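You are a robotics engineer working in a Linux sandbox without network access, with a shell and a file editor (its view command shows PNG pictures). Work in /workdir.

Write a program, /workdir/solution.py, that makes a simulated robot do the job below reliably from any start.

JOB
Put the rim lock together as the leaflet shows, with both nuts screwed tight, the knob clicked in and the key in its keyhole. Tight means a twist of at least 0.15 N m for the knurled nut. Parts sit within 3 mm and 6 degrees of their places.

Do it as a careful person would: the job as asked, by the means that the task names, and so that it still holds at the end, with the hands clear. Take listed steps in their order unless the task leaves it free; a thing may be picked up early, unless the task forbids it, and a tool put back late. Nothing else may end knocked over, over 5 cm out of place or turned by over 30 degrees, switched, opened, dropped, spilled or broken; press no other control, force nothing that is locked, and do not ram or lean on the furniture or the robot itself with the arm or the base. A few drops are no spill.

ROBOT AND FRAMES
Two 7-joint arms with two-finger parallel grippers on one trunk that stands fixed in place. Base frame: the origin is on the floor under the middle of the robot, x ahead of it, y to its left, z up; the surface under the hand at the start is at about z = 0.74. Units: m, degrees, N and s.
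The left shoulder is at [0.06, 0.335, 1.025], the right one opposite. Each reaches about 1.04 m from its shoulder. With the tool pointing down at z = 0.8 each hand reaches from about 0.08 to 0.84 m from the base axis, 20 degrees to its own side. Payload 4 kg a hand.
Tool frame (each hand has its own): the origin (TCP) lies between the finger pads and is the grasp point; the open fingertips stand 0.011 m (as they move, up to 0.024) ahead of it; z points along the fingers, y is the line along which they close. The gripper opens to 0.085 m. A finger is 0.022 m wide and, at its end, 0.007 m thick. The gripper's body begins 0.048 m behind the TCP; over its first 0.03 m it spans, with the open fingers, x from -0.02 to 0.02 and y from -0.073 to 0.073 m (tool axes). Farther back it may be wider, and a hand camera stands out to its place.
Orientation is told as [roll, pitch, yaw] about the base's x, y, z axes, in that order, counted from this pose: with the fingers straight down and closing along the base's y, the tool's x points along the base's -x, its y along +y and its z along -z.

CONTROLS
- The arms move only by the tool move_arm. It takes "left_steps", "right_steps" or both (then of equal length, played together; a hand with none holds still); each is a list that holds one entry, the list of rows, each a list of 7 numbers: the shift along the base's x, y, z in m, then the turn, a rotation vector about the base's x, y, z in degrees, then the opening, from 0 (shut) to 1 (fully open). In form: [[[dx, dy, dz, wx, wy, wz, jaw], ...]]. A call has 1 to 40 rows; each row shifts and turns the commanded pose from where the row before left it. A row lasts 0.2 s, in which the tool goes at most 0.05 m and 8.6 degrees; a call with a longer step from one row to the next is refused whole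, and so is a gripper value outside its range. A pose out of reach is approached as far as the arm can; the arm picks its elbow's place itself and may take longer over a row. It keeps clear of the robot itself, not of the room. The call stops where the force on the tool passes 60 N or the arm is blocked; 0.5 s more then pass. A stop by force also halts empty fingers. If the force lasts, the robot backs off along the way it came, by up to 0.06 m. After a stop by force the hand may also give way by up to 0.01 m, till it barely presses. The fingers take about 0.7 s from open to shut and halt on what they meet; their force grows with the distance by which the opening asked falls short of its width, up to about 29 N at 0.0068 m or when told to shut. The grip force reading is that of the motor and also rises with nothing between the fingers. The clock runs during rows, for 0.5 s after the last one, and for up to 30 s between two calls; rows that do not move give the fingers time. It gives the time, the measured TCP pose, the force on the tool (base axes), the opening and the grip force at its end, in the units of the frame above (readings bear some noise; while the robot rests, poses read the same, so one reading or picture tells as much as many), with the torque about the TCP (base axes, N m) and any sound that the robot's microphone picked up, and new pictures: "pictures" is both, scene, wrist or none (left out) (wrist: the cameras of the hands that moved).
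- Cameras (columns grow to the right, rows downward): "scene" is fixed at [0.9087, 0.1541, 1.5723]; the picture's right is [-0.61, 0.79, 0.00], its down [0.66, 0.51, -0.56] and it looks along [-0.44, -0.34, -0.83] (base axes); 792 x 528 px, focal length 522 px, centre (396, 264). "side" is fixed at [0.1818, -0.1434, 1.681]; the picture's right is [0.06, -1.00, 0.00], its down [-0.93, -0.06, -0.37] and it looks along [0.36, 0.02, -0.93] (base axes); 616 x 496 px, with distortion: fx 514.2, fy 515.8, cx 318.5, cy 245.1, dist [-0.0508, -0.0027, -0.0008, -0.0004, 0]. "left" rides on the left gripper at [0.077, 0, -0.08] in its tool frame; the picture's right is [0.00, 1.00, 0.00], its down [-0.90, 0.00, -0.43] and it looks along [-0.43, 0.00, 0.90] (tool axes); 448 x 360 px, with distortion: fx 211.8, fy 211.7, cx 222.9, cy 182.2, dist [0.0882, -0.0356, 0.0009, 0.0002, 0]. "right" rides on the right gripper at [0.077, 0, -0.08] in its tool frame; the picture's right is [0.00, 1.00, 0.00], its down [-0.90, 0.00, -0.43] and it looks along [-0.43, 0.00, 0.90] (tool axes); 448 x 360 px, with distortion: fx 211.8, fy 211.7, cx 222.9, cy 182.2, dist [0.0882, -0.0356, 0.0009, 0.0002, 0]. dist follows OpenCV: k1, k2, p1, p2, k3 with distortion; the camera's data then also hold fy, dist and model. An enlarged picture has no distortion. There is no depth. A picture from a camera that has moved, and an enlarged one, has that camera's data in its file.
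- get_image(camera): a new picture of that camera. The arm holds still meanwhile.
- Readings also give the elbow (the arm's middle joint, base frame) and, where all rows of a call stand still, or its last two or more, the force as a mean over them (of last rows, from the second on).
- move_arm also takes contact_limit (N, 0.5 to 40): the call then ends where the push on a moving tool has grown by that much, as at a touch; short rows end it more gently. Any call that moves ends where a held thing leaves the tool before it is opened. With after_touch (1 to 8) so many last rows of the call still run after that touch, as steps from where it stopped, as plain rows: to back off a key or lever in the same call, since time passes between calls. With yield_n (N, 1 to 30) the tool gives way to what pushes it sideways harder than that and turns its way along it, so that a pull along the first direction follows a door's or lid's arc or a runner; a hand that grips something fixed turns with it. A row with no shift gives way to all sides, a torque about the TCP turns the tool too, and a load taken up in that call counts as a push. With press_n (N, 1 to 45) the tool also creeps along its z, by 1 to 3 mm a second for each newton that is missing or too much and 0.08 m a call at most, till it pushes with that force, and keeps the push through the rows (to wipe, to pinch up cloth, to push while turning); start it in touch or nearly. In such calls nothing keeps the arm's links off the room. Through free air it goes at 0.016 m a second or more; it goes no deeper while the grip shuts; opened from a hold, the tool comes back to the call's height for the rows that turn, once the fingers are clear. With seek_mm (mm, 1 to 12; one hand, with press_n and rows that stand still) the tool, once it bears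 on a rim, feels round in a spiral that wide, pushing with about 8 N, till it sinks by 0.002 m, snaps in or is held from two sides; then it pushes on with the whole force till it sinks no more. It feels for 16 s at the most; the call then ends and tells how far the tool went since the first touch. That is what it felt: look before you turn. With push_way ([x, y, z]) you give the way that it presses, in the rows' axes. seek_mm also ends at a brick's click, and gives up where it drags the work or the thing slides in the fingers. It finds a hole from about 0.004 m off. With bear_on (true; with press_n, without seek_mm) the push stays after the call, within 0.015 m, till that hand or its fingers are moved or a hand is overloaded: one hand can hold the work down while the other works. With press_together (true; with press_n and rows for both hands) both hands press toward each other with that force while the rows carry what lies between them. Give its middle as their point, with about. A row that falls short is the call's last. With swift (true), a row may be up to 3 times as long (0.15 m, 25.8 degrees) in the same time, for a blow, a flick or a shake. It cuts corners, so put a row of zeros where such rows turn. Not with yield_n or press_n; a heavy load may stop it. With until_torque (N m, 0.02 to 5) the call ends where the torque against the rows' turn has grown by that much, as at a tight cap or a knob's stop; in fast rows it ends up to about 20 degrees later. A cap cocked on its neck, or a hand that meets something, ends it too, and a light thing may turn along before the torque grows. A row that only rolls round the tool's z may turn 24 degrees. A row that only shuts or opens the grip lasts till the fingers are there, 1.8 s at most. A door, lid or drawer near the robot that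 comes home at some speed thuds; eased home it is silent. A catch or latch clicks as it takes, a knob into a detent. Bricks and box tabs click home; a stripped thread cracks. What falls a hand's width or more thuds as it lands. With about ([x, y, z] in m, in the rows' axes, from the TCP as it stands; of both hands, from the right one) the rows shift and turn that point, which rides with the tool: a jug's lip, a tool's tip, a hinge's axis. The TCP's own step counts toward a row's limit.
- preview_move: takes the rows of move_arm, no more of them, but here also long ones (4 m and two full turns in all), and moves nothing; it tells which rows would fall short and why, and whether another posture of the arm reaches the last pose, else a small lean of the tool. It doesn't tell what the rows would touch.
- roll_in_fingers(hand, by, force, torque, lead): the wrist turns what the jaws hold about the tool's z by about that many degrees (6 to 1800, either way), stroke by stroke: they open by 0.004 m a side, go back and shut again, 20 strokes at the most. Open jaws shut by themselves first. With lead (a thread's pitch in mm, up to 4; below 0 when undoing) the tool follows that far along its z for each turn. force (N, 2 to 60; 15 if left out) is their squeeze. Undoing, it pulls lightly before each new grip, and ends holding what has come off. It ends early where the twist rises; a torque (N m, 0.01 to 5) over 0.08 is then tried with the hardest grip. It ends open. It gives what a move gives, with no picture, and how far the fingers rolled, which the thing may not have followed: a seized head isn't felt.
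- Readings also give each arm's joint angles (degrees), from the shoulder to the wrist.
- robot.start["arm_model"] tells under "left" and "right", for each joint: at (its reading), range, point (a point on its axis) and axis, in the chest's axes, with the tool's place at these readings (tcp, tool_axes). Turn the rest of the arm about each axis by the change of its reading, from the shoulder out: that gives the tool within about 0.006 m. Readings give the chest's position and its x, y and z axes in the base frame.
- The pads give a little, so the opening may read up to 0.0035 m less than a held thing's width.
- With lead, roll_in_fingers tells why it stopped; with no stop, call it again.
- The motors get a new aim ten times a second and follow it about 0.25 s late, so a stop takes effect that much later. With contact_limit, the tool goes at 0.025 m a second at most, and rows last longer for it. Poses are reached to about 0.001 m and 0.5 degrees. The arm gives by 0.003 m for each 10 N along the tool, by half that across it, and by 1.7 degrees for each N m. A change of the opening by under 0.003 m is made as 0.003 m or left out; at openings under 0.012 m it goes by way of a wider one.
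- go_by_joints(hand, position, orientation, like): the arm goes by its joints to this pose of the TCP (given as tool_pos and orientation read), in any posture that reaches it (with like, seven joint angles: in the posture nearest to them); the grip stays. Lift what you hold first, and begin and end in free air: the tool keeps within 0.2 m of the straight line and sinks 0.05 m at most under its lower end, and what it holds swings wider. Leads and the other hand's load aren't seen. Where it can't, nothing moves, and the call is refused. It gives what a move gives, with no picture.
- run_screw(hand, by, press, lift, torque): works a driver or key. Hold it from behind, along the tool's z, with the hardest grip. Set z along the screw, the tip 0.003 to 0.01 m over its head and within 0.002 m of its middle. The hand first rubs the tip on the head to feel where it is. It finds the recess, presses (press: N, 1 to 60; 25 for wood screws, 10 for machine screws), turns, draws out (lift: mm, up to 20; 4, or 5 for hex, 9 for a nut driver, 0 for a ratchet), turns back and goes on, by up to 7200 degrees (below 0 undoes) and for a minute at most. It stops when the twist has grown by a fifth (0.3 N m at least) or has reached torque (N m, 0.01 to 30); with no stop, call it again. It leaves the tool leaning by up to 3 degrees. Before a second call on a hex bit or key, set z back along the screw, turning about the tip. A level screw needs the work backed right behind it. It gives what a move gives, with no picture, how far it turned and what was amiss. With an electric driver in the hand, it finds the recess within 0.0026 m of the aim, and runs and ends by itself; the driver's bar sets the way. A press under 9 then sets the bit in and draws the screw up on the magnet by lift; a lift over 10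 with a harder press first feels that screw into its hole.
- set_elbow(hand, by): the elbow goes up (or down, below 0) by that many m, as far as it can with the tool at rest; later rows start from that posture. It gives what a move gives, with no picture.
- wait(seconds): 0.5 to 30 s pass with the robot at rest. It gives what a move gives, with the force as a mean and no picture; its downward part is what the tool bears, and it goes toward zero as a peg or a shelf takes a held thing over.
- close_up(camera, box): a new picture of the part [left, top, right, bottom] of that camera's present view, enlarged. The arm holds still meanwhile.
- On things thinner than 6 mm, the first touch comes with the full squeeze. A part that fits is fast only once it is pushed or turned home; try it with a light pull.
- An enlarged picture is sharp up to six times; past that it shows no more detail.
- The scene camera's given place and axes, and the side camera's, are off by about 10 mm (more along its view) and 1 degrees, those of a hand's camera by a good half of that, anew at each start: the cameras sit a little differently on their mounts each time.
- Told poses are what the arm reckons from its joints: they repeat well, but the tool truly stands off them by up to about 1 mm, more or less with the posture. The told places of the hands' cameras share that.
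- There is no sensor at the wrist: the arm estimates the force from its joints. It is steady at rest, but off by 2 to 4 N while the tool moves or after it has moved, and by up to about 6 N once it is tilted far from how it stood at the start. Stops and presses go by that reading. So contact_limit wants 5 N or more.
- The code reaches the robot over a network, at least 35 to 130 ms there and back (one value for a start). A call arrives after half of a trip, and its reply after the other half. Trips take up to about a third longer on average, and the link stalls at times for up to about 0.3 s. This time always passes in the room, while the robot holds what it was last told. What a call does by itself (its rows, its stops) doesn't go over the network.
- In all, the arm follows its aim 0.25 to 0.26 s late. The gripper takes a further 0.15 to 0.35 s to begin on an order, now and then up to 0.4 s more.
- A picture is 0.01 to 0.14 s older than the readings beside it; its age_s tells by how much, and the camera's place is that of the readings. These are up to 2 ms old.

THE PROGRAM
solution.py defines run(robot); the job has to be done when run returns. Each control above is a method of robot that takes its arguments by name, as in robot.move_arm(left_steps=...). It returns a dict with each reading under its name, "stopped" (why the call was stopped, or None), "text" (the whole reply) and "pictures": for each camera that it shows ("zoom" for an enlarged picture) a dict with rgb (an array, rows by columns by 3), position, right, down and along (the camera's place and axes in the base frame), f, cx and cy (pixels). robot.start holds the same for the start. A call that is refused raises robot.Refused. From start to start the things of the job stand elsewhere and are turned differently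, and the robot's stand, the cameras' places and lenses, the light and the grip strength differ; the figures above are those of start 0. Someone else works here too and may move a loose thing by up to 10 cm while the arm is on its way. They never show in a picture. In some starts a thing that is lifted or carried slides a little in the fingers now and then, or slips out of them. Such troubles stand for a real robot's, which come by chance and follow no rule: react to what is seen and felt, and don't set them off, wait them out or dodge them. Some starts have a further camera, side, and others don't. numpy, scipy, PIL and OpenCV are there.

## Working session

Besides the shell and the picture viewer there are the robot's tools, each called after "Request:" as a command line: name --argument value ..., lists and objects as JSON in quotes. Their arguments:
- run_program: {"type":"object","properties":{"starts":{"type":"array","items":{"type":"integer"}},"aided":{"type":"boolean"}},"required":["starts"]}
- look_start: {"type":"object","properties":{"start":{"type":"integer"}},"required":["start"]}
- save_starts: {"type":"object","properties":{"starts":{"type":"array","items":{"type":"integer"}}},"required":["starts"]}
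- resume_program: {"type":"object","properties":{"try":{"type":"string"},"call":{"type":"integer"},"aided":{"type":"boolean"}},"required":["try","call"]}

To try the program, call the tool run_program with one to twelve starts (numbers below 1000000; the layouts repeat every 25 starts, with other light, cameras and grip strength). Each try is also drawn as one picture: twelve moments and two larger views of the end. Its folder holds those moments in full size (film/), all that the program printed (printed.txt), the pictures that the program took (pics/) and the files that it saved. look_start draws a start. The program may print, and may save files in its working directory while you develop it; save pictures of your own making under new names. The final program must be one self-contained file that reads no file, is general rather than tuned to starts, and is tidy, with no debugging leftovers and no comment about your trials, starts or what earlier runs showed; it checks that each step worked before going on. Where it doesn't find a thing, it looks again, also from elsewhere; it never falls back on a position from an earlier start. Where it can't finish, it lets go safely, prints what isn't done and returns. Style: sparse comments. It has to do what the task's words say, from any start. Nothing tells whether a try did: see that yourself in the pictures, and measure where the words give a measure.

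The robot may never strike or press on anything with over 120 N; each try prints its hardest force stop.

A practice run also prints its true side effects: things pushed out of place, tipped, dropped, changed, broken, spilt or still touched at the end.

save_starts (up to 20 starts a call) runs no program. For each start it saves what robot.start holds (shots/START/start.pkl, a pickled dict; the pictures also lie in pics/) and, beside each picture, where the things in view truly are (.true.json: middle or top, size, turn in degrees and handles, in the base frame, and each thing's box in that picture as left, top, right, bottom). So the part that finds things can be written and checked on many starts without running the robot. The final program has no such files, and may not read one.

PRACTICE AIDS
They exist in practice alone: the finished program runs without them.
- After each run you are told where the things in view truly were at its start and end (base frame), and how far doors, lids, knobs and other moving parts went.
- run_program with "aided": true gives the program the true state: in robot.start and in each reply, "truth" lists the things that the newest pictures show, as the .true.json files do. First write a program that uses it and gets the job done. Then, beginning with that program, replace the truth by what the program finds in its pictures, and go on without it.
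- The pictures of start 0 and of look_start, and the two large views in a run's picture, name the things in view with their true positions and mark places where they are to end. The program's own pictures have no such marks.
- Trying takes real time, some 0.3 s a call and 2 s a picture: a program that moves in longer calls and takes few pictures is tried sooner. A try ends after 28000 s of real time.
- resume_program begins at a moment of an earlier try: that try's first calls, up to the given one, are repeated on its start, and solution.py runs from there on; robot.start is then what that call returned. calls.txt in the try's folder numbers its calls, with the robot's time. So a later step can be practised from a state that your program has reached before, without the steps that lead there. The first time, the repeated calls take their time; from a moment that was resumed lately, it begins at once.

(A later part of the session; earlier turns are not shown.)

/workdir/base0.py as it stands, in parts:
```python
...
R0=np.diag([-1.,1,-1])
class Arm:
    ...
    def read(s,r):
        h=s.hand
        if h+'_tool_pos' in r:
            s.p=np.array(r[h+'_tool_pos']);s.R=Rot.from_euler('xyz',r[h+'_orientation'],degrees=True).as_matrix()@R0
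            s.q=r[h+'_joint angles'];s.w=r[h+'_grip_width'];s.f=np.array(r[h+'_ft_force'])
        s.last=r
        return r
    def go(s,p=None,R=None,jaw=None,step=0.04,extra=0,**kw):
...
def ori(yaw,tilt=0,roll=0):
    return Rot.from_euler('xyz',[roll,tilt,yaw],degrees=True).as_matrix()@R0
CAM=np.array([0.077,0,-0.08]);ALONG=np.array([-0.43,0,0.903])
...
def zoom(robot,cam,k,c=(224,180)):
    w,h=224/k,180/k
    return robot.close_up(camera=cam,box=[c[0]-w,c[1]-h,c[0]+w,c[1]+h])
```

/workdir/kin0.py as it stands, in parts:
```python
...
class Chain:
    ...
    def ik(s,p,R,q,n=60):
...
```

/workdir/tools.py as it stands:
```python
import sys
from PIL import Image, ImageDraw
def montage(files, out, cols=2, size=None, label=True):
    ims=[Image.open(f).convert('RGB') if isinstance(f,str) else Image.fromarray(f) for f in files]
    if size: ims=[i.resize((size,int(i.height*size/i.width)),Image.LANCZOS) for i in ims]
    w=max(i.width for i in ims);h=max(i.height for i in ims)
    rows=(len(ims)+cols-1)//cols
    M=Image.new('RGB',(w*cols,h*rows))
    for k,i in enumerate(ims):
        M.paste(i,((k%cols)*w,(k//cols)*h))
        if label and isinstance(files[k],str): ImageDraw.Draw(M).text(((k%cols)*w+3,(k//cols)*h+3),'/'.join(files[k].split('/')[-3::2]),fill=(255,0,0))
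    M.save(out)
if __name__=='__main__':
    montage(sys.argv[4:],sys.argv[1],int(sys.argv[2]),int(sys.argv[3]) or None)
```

```bash
cd /workdir; cat > kin1.py <<'EOF'
def posture(c,hand,p,R):
    sg=1 if hand=='right' else -1
    w=p-0.31*R[:,2]-c.pt[1]
    az=sg*np.degrees(np.arctan2(w[1],w[0]))
    yaw=sg*np.degrees(np.arctan2(-R[1,0],-R[0,0]))
    q7=(180-az+yaw+180)%360-180
    return c.ik(np.array(p),R,[az,45,0,70,0,65,np.clip(q7,-170,170)])
def jview(arm,target,dist,yaw,tilt,roll=0):
    R=ori(yaw,tilt,roll)
    p=np.array(target)-R@(CAM+ALONG*dist)
    return jgo(arm,p,R)
def jgo(arm,p,R):
    p=np.array(p,float)
    q,e=posture(arm.c,arm.hand,p,R)
    o=Rot.from_matrix(R@R0.T).as_euler('xyz',degrees=True)
    t=arm.last.get('clock',0)
    try:
        r=arm.read(arm.robot.go_by_joints(hand=arm.hand,position=list(p),orientation=list(o),like=list(q)))
        print('jgo',p.round(4),o.round(1),q.round(0),round(e,4),'->',arm.p,r[arm.hand+'_orientation'],arm.q,round(r['clock']-t,1),r['stopped'])
    except arm.robot.Refused as x:
        print('refused',p.round(3),o.round(1),q.round(0),e,x);return False
    return True
EOF
cat base0.py kin0.py kin1.py > solution.py; cat >> solution.py <<'EOF'
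def run(robot):
    L=Arm(robot,'left');A=Arm(robot,'right')
    for a in (L,A):a.c=Chain(robot.start,a.hand)
    jgo(L,[0.35,0.5,1.08],ori(-90))
    jgo(A,A.p,ori(-90))
    c=[0.605,-0.125,0.755]
    for yaw,tilt,roll in [(0,0,0),(0,20,0),(0,-15,0),(-45,0,0),(-90,0,0),(-90,15,0),(-135,0,0),(180,0,0),(180,20,0),(180,0,15),(180,0,-15),(135,0,0),(90,0,0),(90,20,0),(60,-10,0)]:
        if jview(A,c,0.22,yaw,tilt,roll):zoom(robot,'right',1.3)
    print(A.last['text'])
    for p,y in [([0.45,-0.3,0.9],120),([0.45,0.1,0.9],180),([0.7,-0.3,0.9],220),([0.6,-0.125,0.85],270),([0.6,-0.125,0.85],330)]:
        A.go(p,ori(y),extra=1);print(A.p,A.last['right_orientation'],A.q,posture(A.c,'right',A.p,A.R)[0].round(0))
EOF
```

```text
(no output)
```

Request:
run_program --starts '[0]'

```text
start 0: the program ran to its end; ended at 76 s after 37 calls; force stops 0; side effects: none; picture: runs/004_start0/film.png
truly, at the start (base frame, m): latch bolt middle [0.448, -0.353, 0.747], turned 67.0 degrees; latch spring middle [0.717, -0.184, 0.745], turned 94.0 degrees; follower middle [0.512, -0.215, 0.75], turned -131.0 degrees; dead bolt middle [0.42, -0.192, 0.747], turned -15.0 degrees; brass lever middle [0.569, 0.051, 0.759], turned -90.0 degrees; blued lever middle [0.607, 0.051, 0.759], turned -90.0 degrees; lock cover middle [0.429, 0.002, 0.747], turned -94.0 degrees; door key middle [0.633, -0.333, 0.784], turned -90.0 degrees; knurled nut middle [0.492, -0.121, 0.746], turned -84.0 degrees; knurled nut middle [0.731, -0.323, 0.746], turned 116.0 degrees; door knob middle [0.745, 0.007, 0.755], turned -20.0 degrees; door board middle [0.562, 0.22, 0.781], turned -90.0 degrees; door board middle [0.602, 0.22, 0.781], turned -90.0 degrees; oak peg middle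 [0.47, 0.183, 0.767], turned -90.0 degrees; oak peg middle [0.47, 0.221, 0.767], turned -90.0 degrees; door board middle [0.642, 0.22, 0.781], turned -90.0 degrees
truly, at the end (base frame, m): latch bolt middle [0.448, -0.353, 0.747], turned 67.0 degrees; latch spring middle [0.717, -0.184, 0.745], turned 94.0 degrees; follower middle [0.512, -0.215, 0.75], turned -131.0 degrees; dead bolt middle [0.42, -0.192, 0.747], turned -15.0 degrees; brass lever middle [0.569, 0.051, 0.759], turned -90.0 degrees; blued lever middle [0.607, 0.051, 0.759], turned -90.0 degrees; lock cover middle [0.429, 0.002, 0.747], turned -94.0 degrees; door key middle [0.633, -0.333, 0.784], turned -90.0 degrees; knurled nut middle [0.492, -0.121, 0.746], turned -84.0 degrees; knurled nut middle [0.731, -0.323, 0.746], turned 116.0 degrees; door knob middle [0.745, 0.007, 0.755], turned -20.0 degrees; lock leaflet middle [0.911, -0.152, 0.873], turned -94.0 degrees; door stile middle [0.427, 0.54, 0.76], turned -90.0 degrees; oak peg middle [0.47, 0.183, 0.767], turned -90.0 degrees; door stile middle [0.487, 0.54, 0.76], turned -90.0 degrees; door board middle [0.602, 0.22, 0.781], turned -90.0 degrees
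 99.5, 8.5, 29.5, -32.5] 2.8 None
jgo [ 0.6226 -0.0943  0.8696] [ 15.   0. 180.] [ 32.  55.   6.  53.   8.  79. -30.] 0.0 -> [ 0.6222 -0.094   0.869 ] [15.3, 0.0, -179.9] [32.5, 55.3, 8.1, 52.7, 7.0, 79.4, -29.0] 3.3 None
jgo [ 0.6226 -0.1557  0.8696] [-15.   0. 180.] [  5.  45.  -9.  74. -10.  58.  -6.] 0.0 -> [ 0.6228 -0.1561  0.8696] [-14.9, 0.1, 179.8] [5.6, 45.2, -7.2, 74.5, -11.3, 58.2, -5.0] 2.2 None
jgo [ 0.6174 -0.1374  0.8737] [  0.   0. 135.] [ 19.  46.   0.  69.   0.  65. -64.] 0.0 -> [ 0.6174 -0.1374  0.8736] [-0.1, 0.0, 135.1] [19.6, 46.2, 1.3, 68.7, -1.1, 64.9, -63.0] 3.8 None
jgo [ 0.605  -0.1426  0.8737] [ 0.  0. 90.] [  19.   45.    0.   72.    0.   63. -109.] 0.0 -> [ 0.6051 -0.1426  0.874 ] [-0.3, 0.0, 90.0] [19.8, 44.4, 1.7, 72.5, -1.3, 62.9, -108.0] 3.1 None
jgo [ 0.605  -0.101   0.8725] [ 0. 20. 90.] [  35.   55.    8.   55.   11.   81. -122.] 0.0 -> [ 0.6057 -0.1006  0.8724] [0.0, 20.1, 89.9] [35.7, 54.8, 10.5, 54.8, 9.0, 80.9, -121.2] 1.7 None
jgo [ 0.586  -0.1579  0.8688] [  0. -10.  60.] [  11.   38.   -5.   87.   -6.   48. -131.] 0.0 -> [ 0.586  -0.1577  0.8691] [-0.1, -9.8, 59.9] [11.1, 38.2, -5.0, 87.4, -5.0, 47.6, -131.8] 2.6 None
clock: 62.5
left_tool_pos: [0.3502, 0.4999, 1.0803]
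left_orientation: [-0.2, 0.1, -90.3]
left_ft_force: [-0.5, -0.5, 0.1]
left_torque: [-0.14, -0.11, 0.01]
left_grip_width: 0.0853
left_grip_force: 0.0
left_joint angles: [-25.2, 3.6, 5.6, 96.5, -0.1, 80.0, -58.9]
left_elbow: [0.0819, 0.3458, 1.445]
right_tool_pos: [0.586, -0.1577, 0.8691]
right_orientation: [-0.1, -9.8, 59.9]
right_ft_force: [1.3, 0.0, 1.2]
right_torque: [-0.04, 0.25, 0.06]
right_grip_width: 0.0853
right_grip_force: 0.0
right_joint angles: [11.1, 38.2, -5.0, 87.4, -5.0, 47.6, -131.8]
right_elbow: [0.3159, -0.2851, 1.3558]
chest position: [0.0, -0.0, 1.0247]
chest axes: [[1.0, -0.0001, 0.0], [0.0001, 1.0, 0.0], [0.0, 0.0, 1.0]]
[ 0.4499 -0.3     0.9001] [0.2, 0.0, 120.1] [-10.2, 23.1, -19.4, 108.9, 10.0, 49.7, -74.2] [  4.  22.   0. 109.   0.  49. -64.]
[0.45   0.0999 0.8996] [-0.3, -0.2, 179.9] [32.2, 47.7, -32.1, 68.1, 24.3, 70.6, -63.7] [ 47.  44.  -0.  69.  -0.  67. -47.]
[ 0.6996 -0.2998  0.8996] [0.3, 0.0, -140.0] [-11.0, 57.7, -40.0, 49.9, 33.6, 81.2, 21.2] [ 3. 52.  0. 51.  0. 77. 37.]
[ 0.6    -0.1241  0.8509] [-0.2, -0.1, -89.8] [-2.3, 56.7, -50.8, 71.7, 43.2, 71.0, 41.3] [21. 46.  0. 73.  0. 61. 69.]
[ 0.6002 -0.125   0.849 ] [0.1, 0.1, -30.2] [-5.8, 61.3, -61.6, 72.0, 52.7, 75.5, 95.9] [ 21.  46.  -0.  73.  -0.  60. 129.]
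```

```bash
cd /workdir; cat runs/004*/printed.txt | head -c 3000;  python3 tools.py tmp/m.png 4 0 runs/004*/pics/*zoom.png
```

```text
jgo [0.35 0.5  1.08] [  0.   0. -90.] [-31.   4.  -0.  96.  -0.  80. -59.] 0.0 -> [0.3505 0.5    1.0799] [-0.2, 0.2, -90.3] [-25.2, 3.6, 5.5, 96.5, -0.1, 80.0, -58.9] 10.9 None
jgo [ 0.4172 -0.3488  1.0796] [  0.   0. -90.] [-3.  7.  0. 93.  0. 80. 93.] 0.0 -> [ 0.4171 -0.3488  1.0792] [-0.1, 0.2, -89.8] [-3.0, 6.6, 0.4, 93.3, -0.2, 80.2, 93.7] 16.9 None
jgo [ 0.5874 -0.125   0.8737] [0. 0. 0.] [ 21.  43.   0.  75.   0.  62. 159.] 0.0 -> [ 0.588  -0.1247  0.8735] [-0.3, 0.0, -0.2] [20.6, 43.5, -1.2, 74.5, 1.3, 62.1, 157.7] 4.1 None
jgo [ 0.629  -0.125   0.8725] [ 0. 20.  0.] [ 16.  69.  -3.  24.  -3. 106. 162.] 0.0 -> [ 0.6289 -0.1255  0.8725] [0.0, 19.8, -0.1] [16.1, 68.2, -3.6, 25.1, -2.8, 105.6, 161.7] 3.1 None
jgo [ 0.5573 -0.125   0.8651] [  0. -15.   0.] [ 30.  33.   6.  99.   6.  34. 150.] 0.0 -> [ 0.557  -0.1246  0.8655] [0.1, -15.0, 0.0] [27.1, 33.4, 1.7, 98.9, 9.5, 34.6, 147.0] 4.5 None
jgo [ 0.5926 -0.1126  0.8737] [  0.   0. -45.] [ 22.  44.   0.  72.   0.  63. 113.] 0.0 -> [ 0.5927 -0.1125  0.8734] [-0.1, 0.1, -45.0] [21.3, 44.6, -1.4, 72.2, 1.0, 63.3, 112.3] 2.7 None
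jgo [ 0.605  -0.1074  0.8737] [  0.   0. -90.] [22. 46.  0. 69.  0. 65. 68.] 0.0 -> [ 0.605  -0.1072  0.8738] [-0.2, 0.1, -90.1] [22.3, 46.3, 0.5, 68.6, -0.6, 65.2, 68.3] 3.1 None
jgo [ 0.605  -0.1387  0.8742] [  0.  15. -90.] [  7.  43.  -9.  78. -10.  56.  83.] 0.0 -> [ 0.6051 -0.139   0.8743] [-0.1, 15.0, -89.9] [6.7, 43.3, -8.4, 77.5, -10.6, 56.7, 83.0] 1.7 None
jgo [ 0.6174 -0.1126  0.8737] [   0.    0. -135.] [21. 48.  0. 66.  0. 66. 24.] 0.0 -> [ 0.6175 -0.1122  0.874 ] [0.1, 0.0, -135.1] [21.4, 47.5, 0.3, 66.1, -0.2, 66.3, 23.8] 3.8 None
jgo [ 0.6226 -0.125   0.8737] [  0.   0. 180.] [ 20.  48.   0.  66.   0.  66. -20.] 0.0 -> [ 0.6224 -0.1248  0.8737] [-0.1, -0.1, -180.0] [20.0, 47.6, 0.2, 65.9, -0.3, 66.5, -19.7] 3.1 None
jgo [ 0.581  -0.125   0.8725] [  0.  20. 180.] [ 32.  33.   9.  99.   7.  30. -31.] 0.0 -> [ 0.5811 -0.1254  0.8727] [0.1, 20.2, 179.9] [31.8, 33.3, 8.2, 99.5, 8.5, 29.5, -32.5] 2.8 None
jgo [ 0.6226 -0.0943  0.8696] [ 15.   0. 180.] [ 32.  55.   6.  53.   8.  79. -30.] 0.0 -> [ 0.6222 -0.094   0.869 ] [15.3, 0.0, -179.9] [32.5, 55.3, 8.1, 52.7, 7.0, 79.4, -29.0] 3.3 None
jgo [ 0.6226 -0.1557  0.8696] [-15.   0. 180.] [  5.  45.  -9.  74. -10.  58.  -6.] 0.0 -> [ 0.6228 -0.1561  0.8696] [-14.9, 0.1, 179.8] [5.6, 45.2, -7.2, 74.5, -11.3, 58.2, -5.0] 2.2 None
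jgo [ 0.6174 -0.1374  0.8737] [  0.   0. 135.] [ 19.  46.   0.  69.   0.  65. -64.] 0.0 -> [ 0.6174 -0.1374  0.8736] [-0.1, 0.0, 135.1] [19.6, 46.2, 1.3, 68.7, -1.1, 64.9, -63.0] 3.8 None
jgo [ 0.605  -0.1426  0.8737] [ 0.  0. 90.] [  19.   45.    0.   72.    0.   63. -109.] 0.0 -> [ 0.6051 -0.1426  0.874 ] [-0.3, 0.0, 90.0] [19.8, 44.4, 1.7, 72.5, -1.3, 62.9, -108.0] 3.1 None
jgo [ 0.605  -0.101   0.8725] [ 0. 20. 90.] [  35.   55.    8.   55.   11.   81. -122.] 0.0 -> [ 0.6057 -0.1006  0.8724] [0.0, 20.1, 89.9] [35.7, 54.8, 10.5, 54.8, 9.0, 80.9, -121.2] 1.7 None
jgo [ 0.586  -0.1579  0.
```

View /workdir/tmp/m.png

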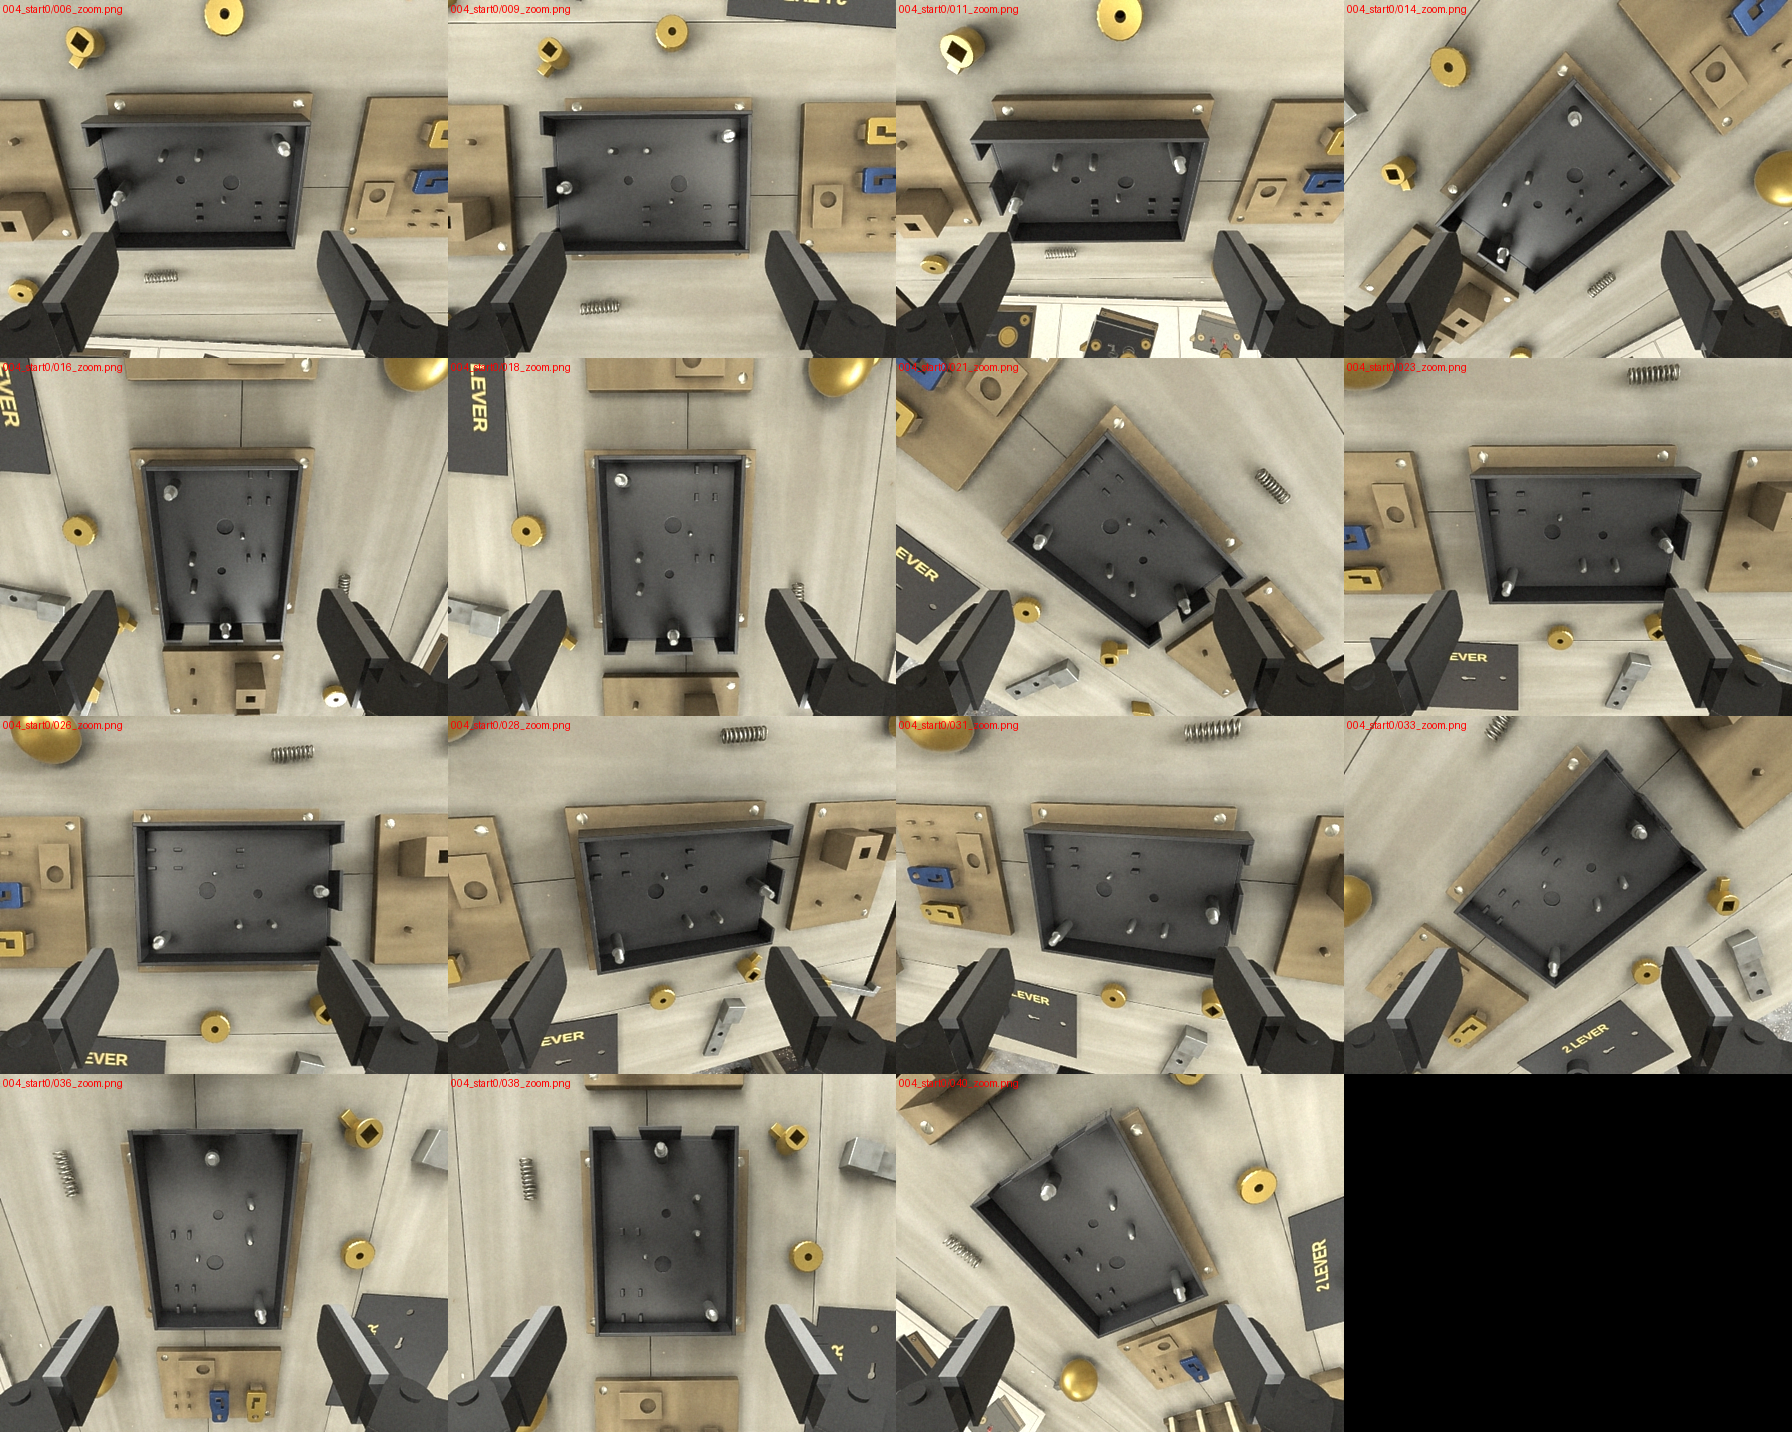

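```bash
cd /workdir; cat base0.py kin0.py kin1.py | sed "s/        print('jgo'.*/        pass/" > solution.py; cat >> solution.py <<'EOF'
def run(robot):
    L=Arm(robot,'left');A=Arm(robot,'right')
    for a in (L,A):a.c=Chain(robot.start,a.hand)
    jgo(L,[0.35,0.5,1.08],ori(-90))
    jgo(A,A.p,ori(-90))
    D=[]
    def snap(name,pt,size,hand='right'):
        arm=A if hand=='right' else L
        v=arm.R.T@(np.array(pt)-arm.p)-CAM
        z=v@ALONG;u=222.9+211.8*v[1]/z;w=182.2+211.8*(v@np.array([-0.903,0,-0.43]))/z
        k=min(6,180/(211.8*size/z))
        r=zoom(robot,hand,k,(np.clip(u,224/k,448-224/k),np.clip(w,180/k,360-180/k)))
        D.append((name,r['pictures']['zoom'],arm.p.copy(),arm.R.copy(),arm.q))
    T={'latch':([0.448,-0.353,0.747],0.055),'spring':([0.717,-0.184,0.745],0.02),'follower':([0.512,-0.215,0.75],0.02),'dead':([0.42,-0.192,0.747],0.048),
       'brass':([0.569,0.051,0.759],0.026),'blued':([0.607,0.051,0.759],0.026),'cover':([0.429,0.002,0.747],0.08),'key':([0.633,-0.333,0.79],0.04),'nut':([0.492,-0.121,0.746],0.02),'knob':([0.755,0.003,0.755],0.042),
       'lboard':([0.61,0.035,0.75],0.075),'kboard':([0.6,-0.3,0.76],0.075),'case':([0.605,-0.125,0.755],0.085)}
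    for n,(pt,s) in T.items():
        views=[(180,22,0),(180,-20,0),(90,-15,0),(-90,-15,0),(-40,-15,0)]
        if n in('knob',):views=[(-20,-25,0),(-60,-25,0),(-90,-10,0),(180,25,0),(150,30,0),(-150,30,0)]
        if n in('spring','brass','blued','lboard'):views=[(180,22,0),(180,5,0),(60,-20,0),(-90,0,0),(-40,-20,0)]
        for yaw,tilt,roll in views:
            if jview(A,pt,0.22 if n not in('kboard',) else 0.25,yaw,tilt,roll):
                snap(n,pt,s)
                if n=='case':
                    for dx in(-0.025,0.025):
                        for dy in(-0.05,0,0.05):snap('casez',np.array(pt)+[dx,dy,0],0.03)
    jgo(A,[0.5,-0.1,1.0],ori(180))
    for yaw in(180,90,0.-30):
      jgo(A,[0.5,-0.1,1.0],ori(yaw))
      jgo(L,[0.5,0.16,1.02],ori(90,-65)) if yaw==180 else 0
      for jaw in (1,0.6,0.3,0.0):
        A.go(jaw=jaw,extra=4)
        if yaw==180:
            D.append(('self%.4f'%A.w,robot.get_image(camera='right')['pictures']['right'],A.p.copy(),A.R.copy(),A.q))
        snap('grip%.4f'%A.w,A.p+[0,0,0.02],0.07,'left')
      snap('hand',A.p+[0,0,0.1],0.16,'left')
    pickle.dump(D,open('data.pkl','wb'))
EOF
```

```text
(no output)
```

Request:
run_program --starts '[0]'

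```text
start 0: the program ran to its end; ended at 409 s after 189 calls; force stops 0; side effects: none; picture: runs/005_start0/film.png
truly, at the start (base frame, m): latch bolt middle [0.448, -0.353, 0.747], turned 67.0 degrees; latch spring middle [0.717, -0.184, 0.745], turned 94.0 degrees; follower middle [0.512, -0.215, 0.75], turned -131.0 degrees; dead bolt middle [0.42, -0.192, 0.747], turned -15.0 degrees; brass lever middle [0.569, 0.051, 0.759], turned -90.0 degrees; blued lever middle [0.607, 0.051, 0.759], turned -90.0 degrees; lock cover middle [0.429, 0.002, 0.747], turned -94.0 degrees; door key middle [0.633, -0.333, 0.784], turned -90.0 degrees; knurled nut middle [0.492, -0.121, 0.746], turned -84.0 degrees; knurled nut middle [0.731, -0.323, 0.746], turned 116.0 degrees; door knob middle [0.745, 0.007, 0.755], turned -20.0 degrees; door board middle [0.562, 0.22, 0.781], turned -90.0 degrees; door board middle [0.602, 0.22, 0.781], turned -90.0 degrees; oak peg middle [0.47, 0.183, 0.767], turned -90.0 degrees; oak peg middle [0.47, 0.221, 0.767], turned -90.0 degrees; door board middle [0.642, 0.22, 0.781], turned -90.0 degrees
truly, at the end (base frame, m): latch bolt middle [0.448, -0.353, 0.747], turned 67.0 degrees; latch spring middle [0.717, -0.184, 0.745], turned 94.0 degrees; follower middle [0.512, -0.215, 0.75], turned -131.0 degrees; dead bolt middle [0.42, -0.192, 0.747], turned -15.0 degrees; brass lever middle [0.569, 0.051, 0.759], turned -90.0 degrees; blued lever middle [0.607, 0.051, 0.759], turned -90.0 degrees; lock cover middle [0.429, 0.002, 0.747], turned -94.0 degrees; door key middle [0.633, -0.333, 0.784], turned -90.0 degrees; knurled nut middle [0.492, -0.121, 0.746], turned -84.0 degrees; knurled nut middle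 [0.731, -0.323, 0.746], turned 116.0 degrees; door knob middle [0.745, 0.007, 0.755], turned -20.0 degrees; door stile middle [0.427, 0.54, 0.76], turned -90.0 degrees; door stile middle [0.487, 0.54, 0.76], turned -90.0 degrees; oak peg middle [0.47, 0.183, 0.767], turned -90.0 degrees; door board middle [0.562, 0.22, 0.781], turned -90.0 degrees; oak peg middle [0.47, 0.221, 0.767], turned -90.0 degrees
refused [ 0.69  -0.333  0.895] [  0. -20. 180.] [ -1.  83.   5.   2.  -5. 117.  -0.] 0.08226435981655512 it found no way there; nothing moved
refused [0.722 0.06  0.855] [  0. -25. -60.] [ 34.  93.  28.   2.  -3. 117.  84.] 0.29086250978280687 it found no way there; nothing moved
refused [0.755 0.041 0.869] [ -0. -10. -90.] [ 26.  98.  17.   2.  -9. 117.  55.] 0.3736018712813874 it found no way there; nothing moved
refused [ 0.679 -0.3    0.887] [  0. -20. 180.] [  2.  79.   1.   2.  -2. 117.  -3.] 0.0336457310581844 it found no way there; nothing moved
refused [ 0.662 -0.125  0.86 ] [  0. -20. 180.] [ 16.  85.  -0.   2.  -6. 117. -19.] 0.06948325991182647 it found no way there; nothing moved
refused [0.5  0.16 1.02] [ -0. -65.  90.] [ 54.  54.  19.  59.  35. 110.  53.] 1.4943824501988752e-16 it found no way there; nothing moved
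```

```bash
cd /workdir; ls runs/005*/; cat runs/005*/printed.txt | head -c 3000; python3 -c "
import pickle,glob,tools
D=pickle.load(open(glob.glob('runs/005*/**/data.pkl',recursive=True)[0],'rb'))
print([(i,d[0]) for i,d in enumerate(D) if d[0]!='casez'])
g=lambda *n:[d[1]['rgb'] for d in D if d[0].startswith(n)]
tools.montage(g('latch','spring','follower','dead'),'tmp/m.png',5,400)
tools.montage(g('brass','key','nut','knob'),'tmp/m2.png',5,400)
tools.montage(g('grip','hand','self'),'tmp/m3.png',5,400)
"
```

```text
calls.txt
data.pkl
film
film.png
pics
printed.txt
solution.py
refused [ 0.69  -0.333  0.895] [  0. -20. 180.] [ -1.  83.   5.   2.  -5. 117.  -0.] 0.08226435981655512 it found no way there; nothing moved
refused [0.722 0.06  0.855] [  0. -25. -60.] [ 34.  93.  28.   2.  -3. 117.  84.] 0.29086250978280687 it found no way there; nothing moved
refused [0.755 0.041 0.869] [ -0. -10. -90.] [ 26.  98.  17.   2.  -9. 117.  55.] 0.3736018712813874 it found no way there; nothing moved
refused [ 0.679 -0.3    0.887] [  0. -20. 180.] [  2.  79.   1.   2.  -2. 117.  -3.] 0.0336457310581844 it found no way there; nothing moved
refused [ 0.662 -0.125  0.86 ] [  0. -20. 180.] [ 16.  85.  -0.   2.  -6. 117. -19.] 0.06948325991182647 it found no way there; nothing moved
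refused [0.5  0.16 1.02] [ -0. -65.  90.] [ 54.  54.  19.  59.  35. 110.  53.] 1.4943824501988752e-16 it found no way there; nothing moved
[(0, 'latch'), (1, 'latch'), (2, 'latch'), (3, 'latch'), (4, 'latch'), (5, 'spring'), (6, 'spring'), (7, 'spring'), (8, 'spring'), (9, 'spring'), (10, 'follower'), (11, 'follower'), (12, 'follower'), (13, 'follower'), (14, 'follower'), (15, 'dead'), (16, 'dead'), (17, 'dead'), (18, 'dead'), (19, 'dead'), (20, 'brass'), (21, 'brass'), (22, 'brass'), (23, 'brass'), (24, 'brass'), (25, 'blued'), (26, 'blued'), (27, 'blued'), (28, 'blued'), (29, 'blued'), (30, 'cover'), (31, 'cover'), (32, 'cover'), (33, 'cover'), (34, 'cover'), (35, 'key'), (36, 'key'), (37, 'key'), (38, 'key'), (39, 'nut'), (40, 'nut'), (41, 'nut'), (42, 'nut'), (43, 'nut'), (44, 'knob'), (45, 'knob'), (46, 'knob'), (47, 'knob'), (48, 'lboard'), (49, 'lboard'), (50, 'lboard'), (51, 'lboard'), (52, 'lboard'), (53, 'kboard'), (54, 'kboard'), (55, 'kboard'), (56, 'kboard'), (57, 'case'), (64, 'case'), (71, 'case'), (78, 'case'), (85, 'self0.0853'), (86, 'grip0.0853'), (87, 'self0.0512'), (88, 'grip0.0512'), (89, 'self0.0252'), (90, 'grip0.0252'), (91, 'self0.0000'), (92, 'grip0.0000'), (93, 'hand'), (94, 'grip0.0853'), (95, 'grip0.0512'), (96, 'grip0.0252'), (97, 'grip0.0000'), (98, 'hand'), (99, 'grip0.0853'), (100, 'grip0.0512'), (101, 'grip0.0252'), (102, 'grip0.0000'), (103, 'hand')]
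```

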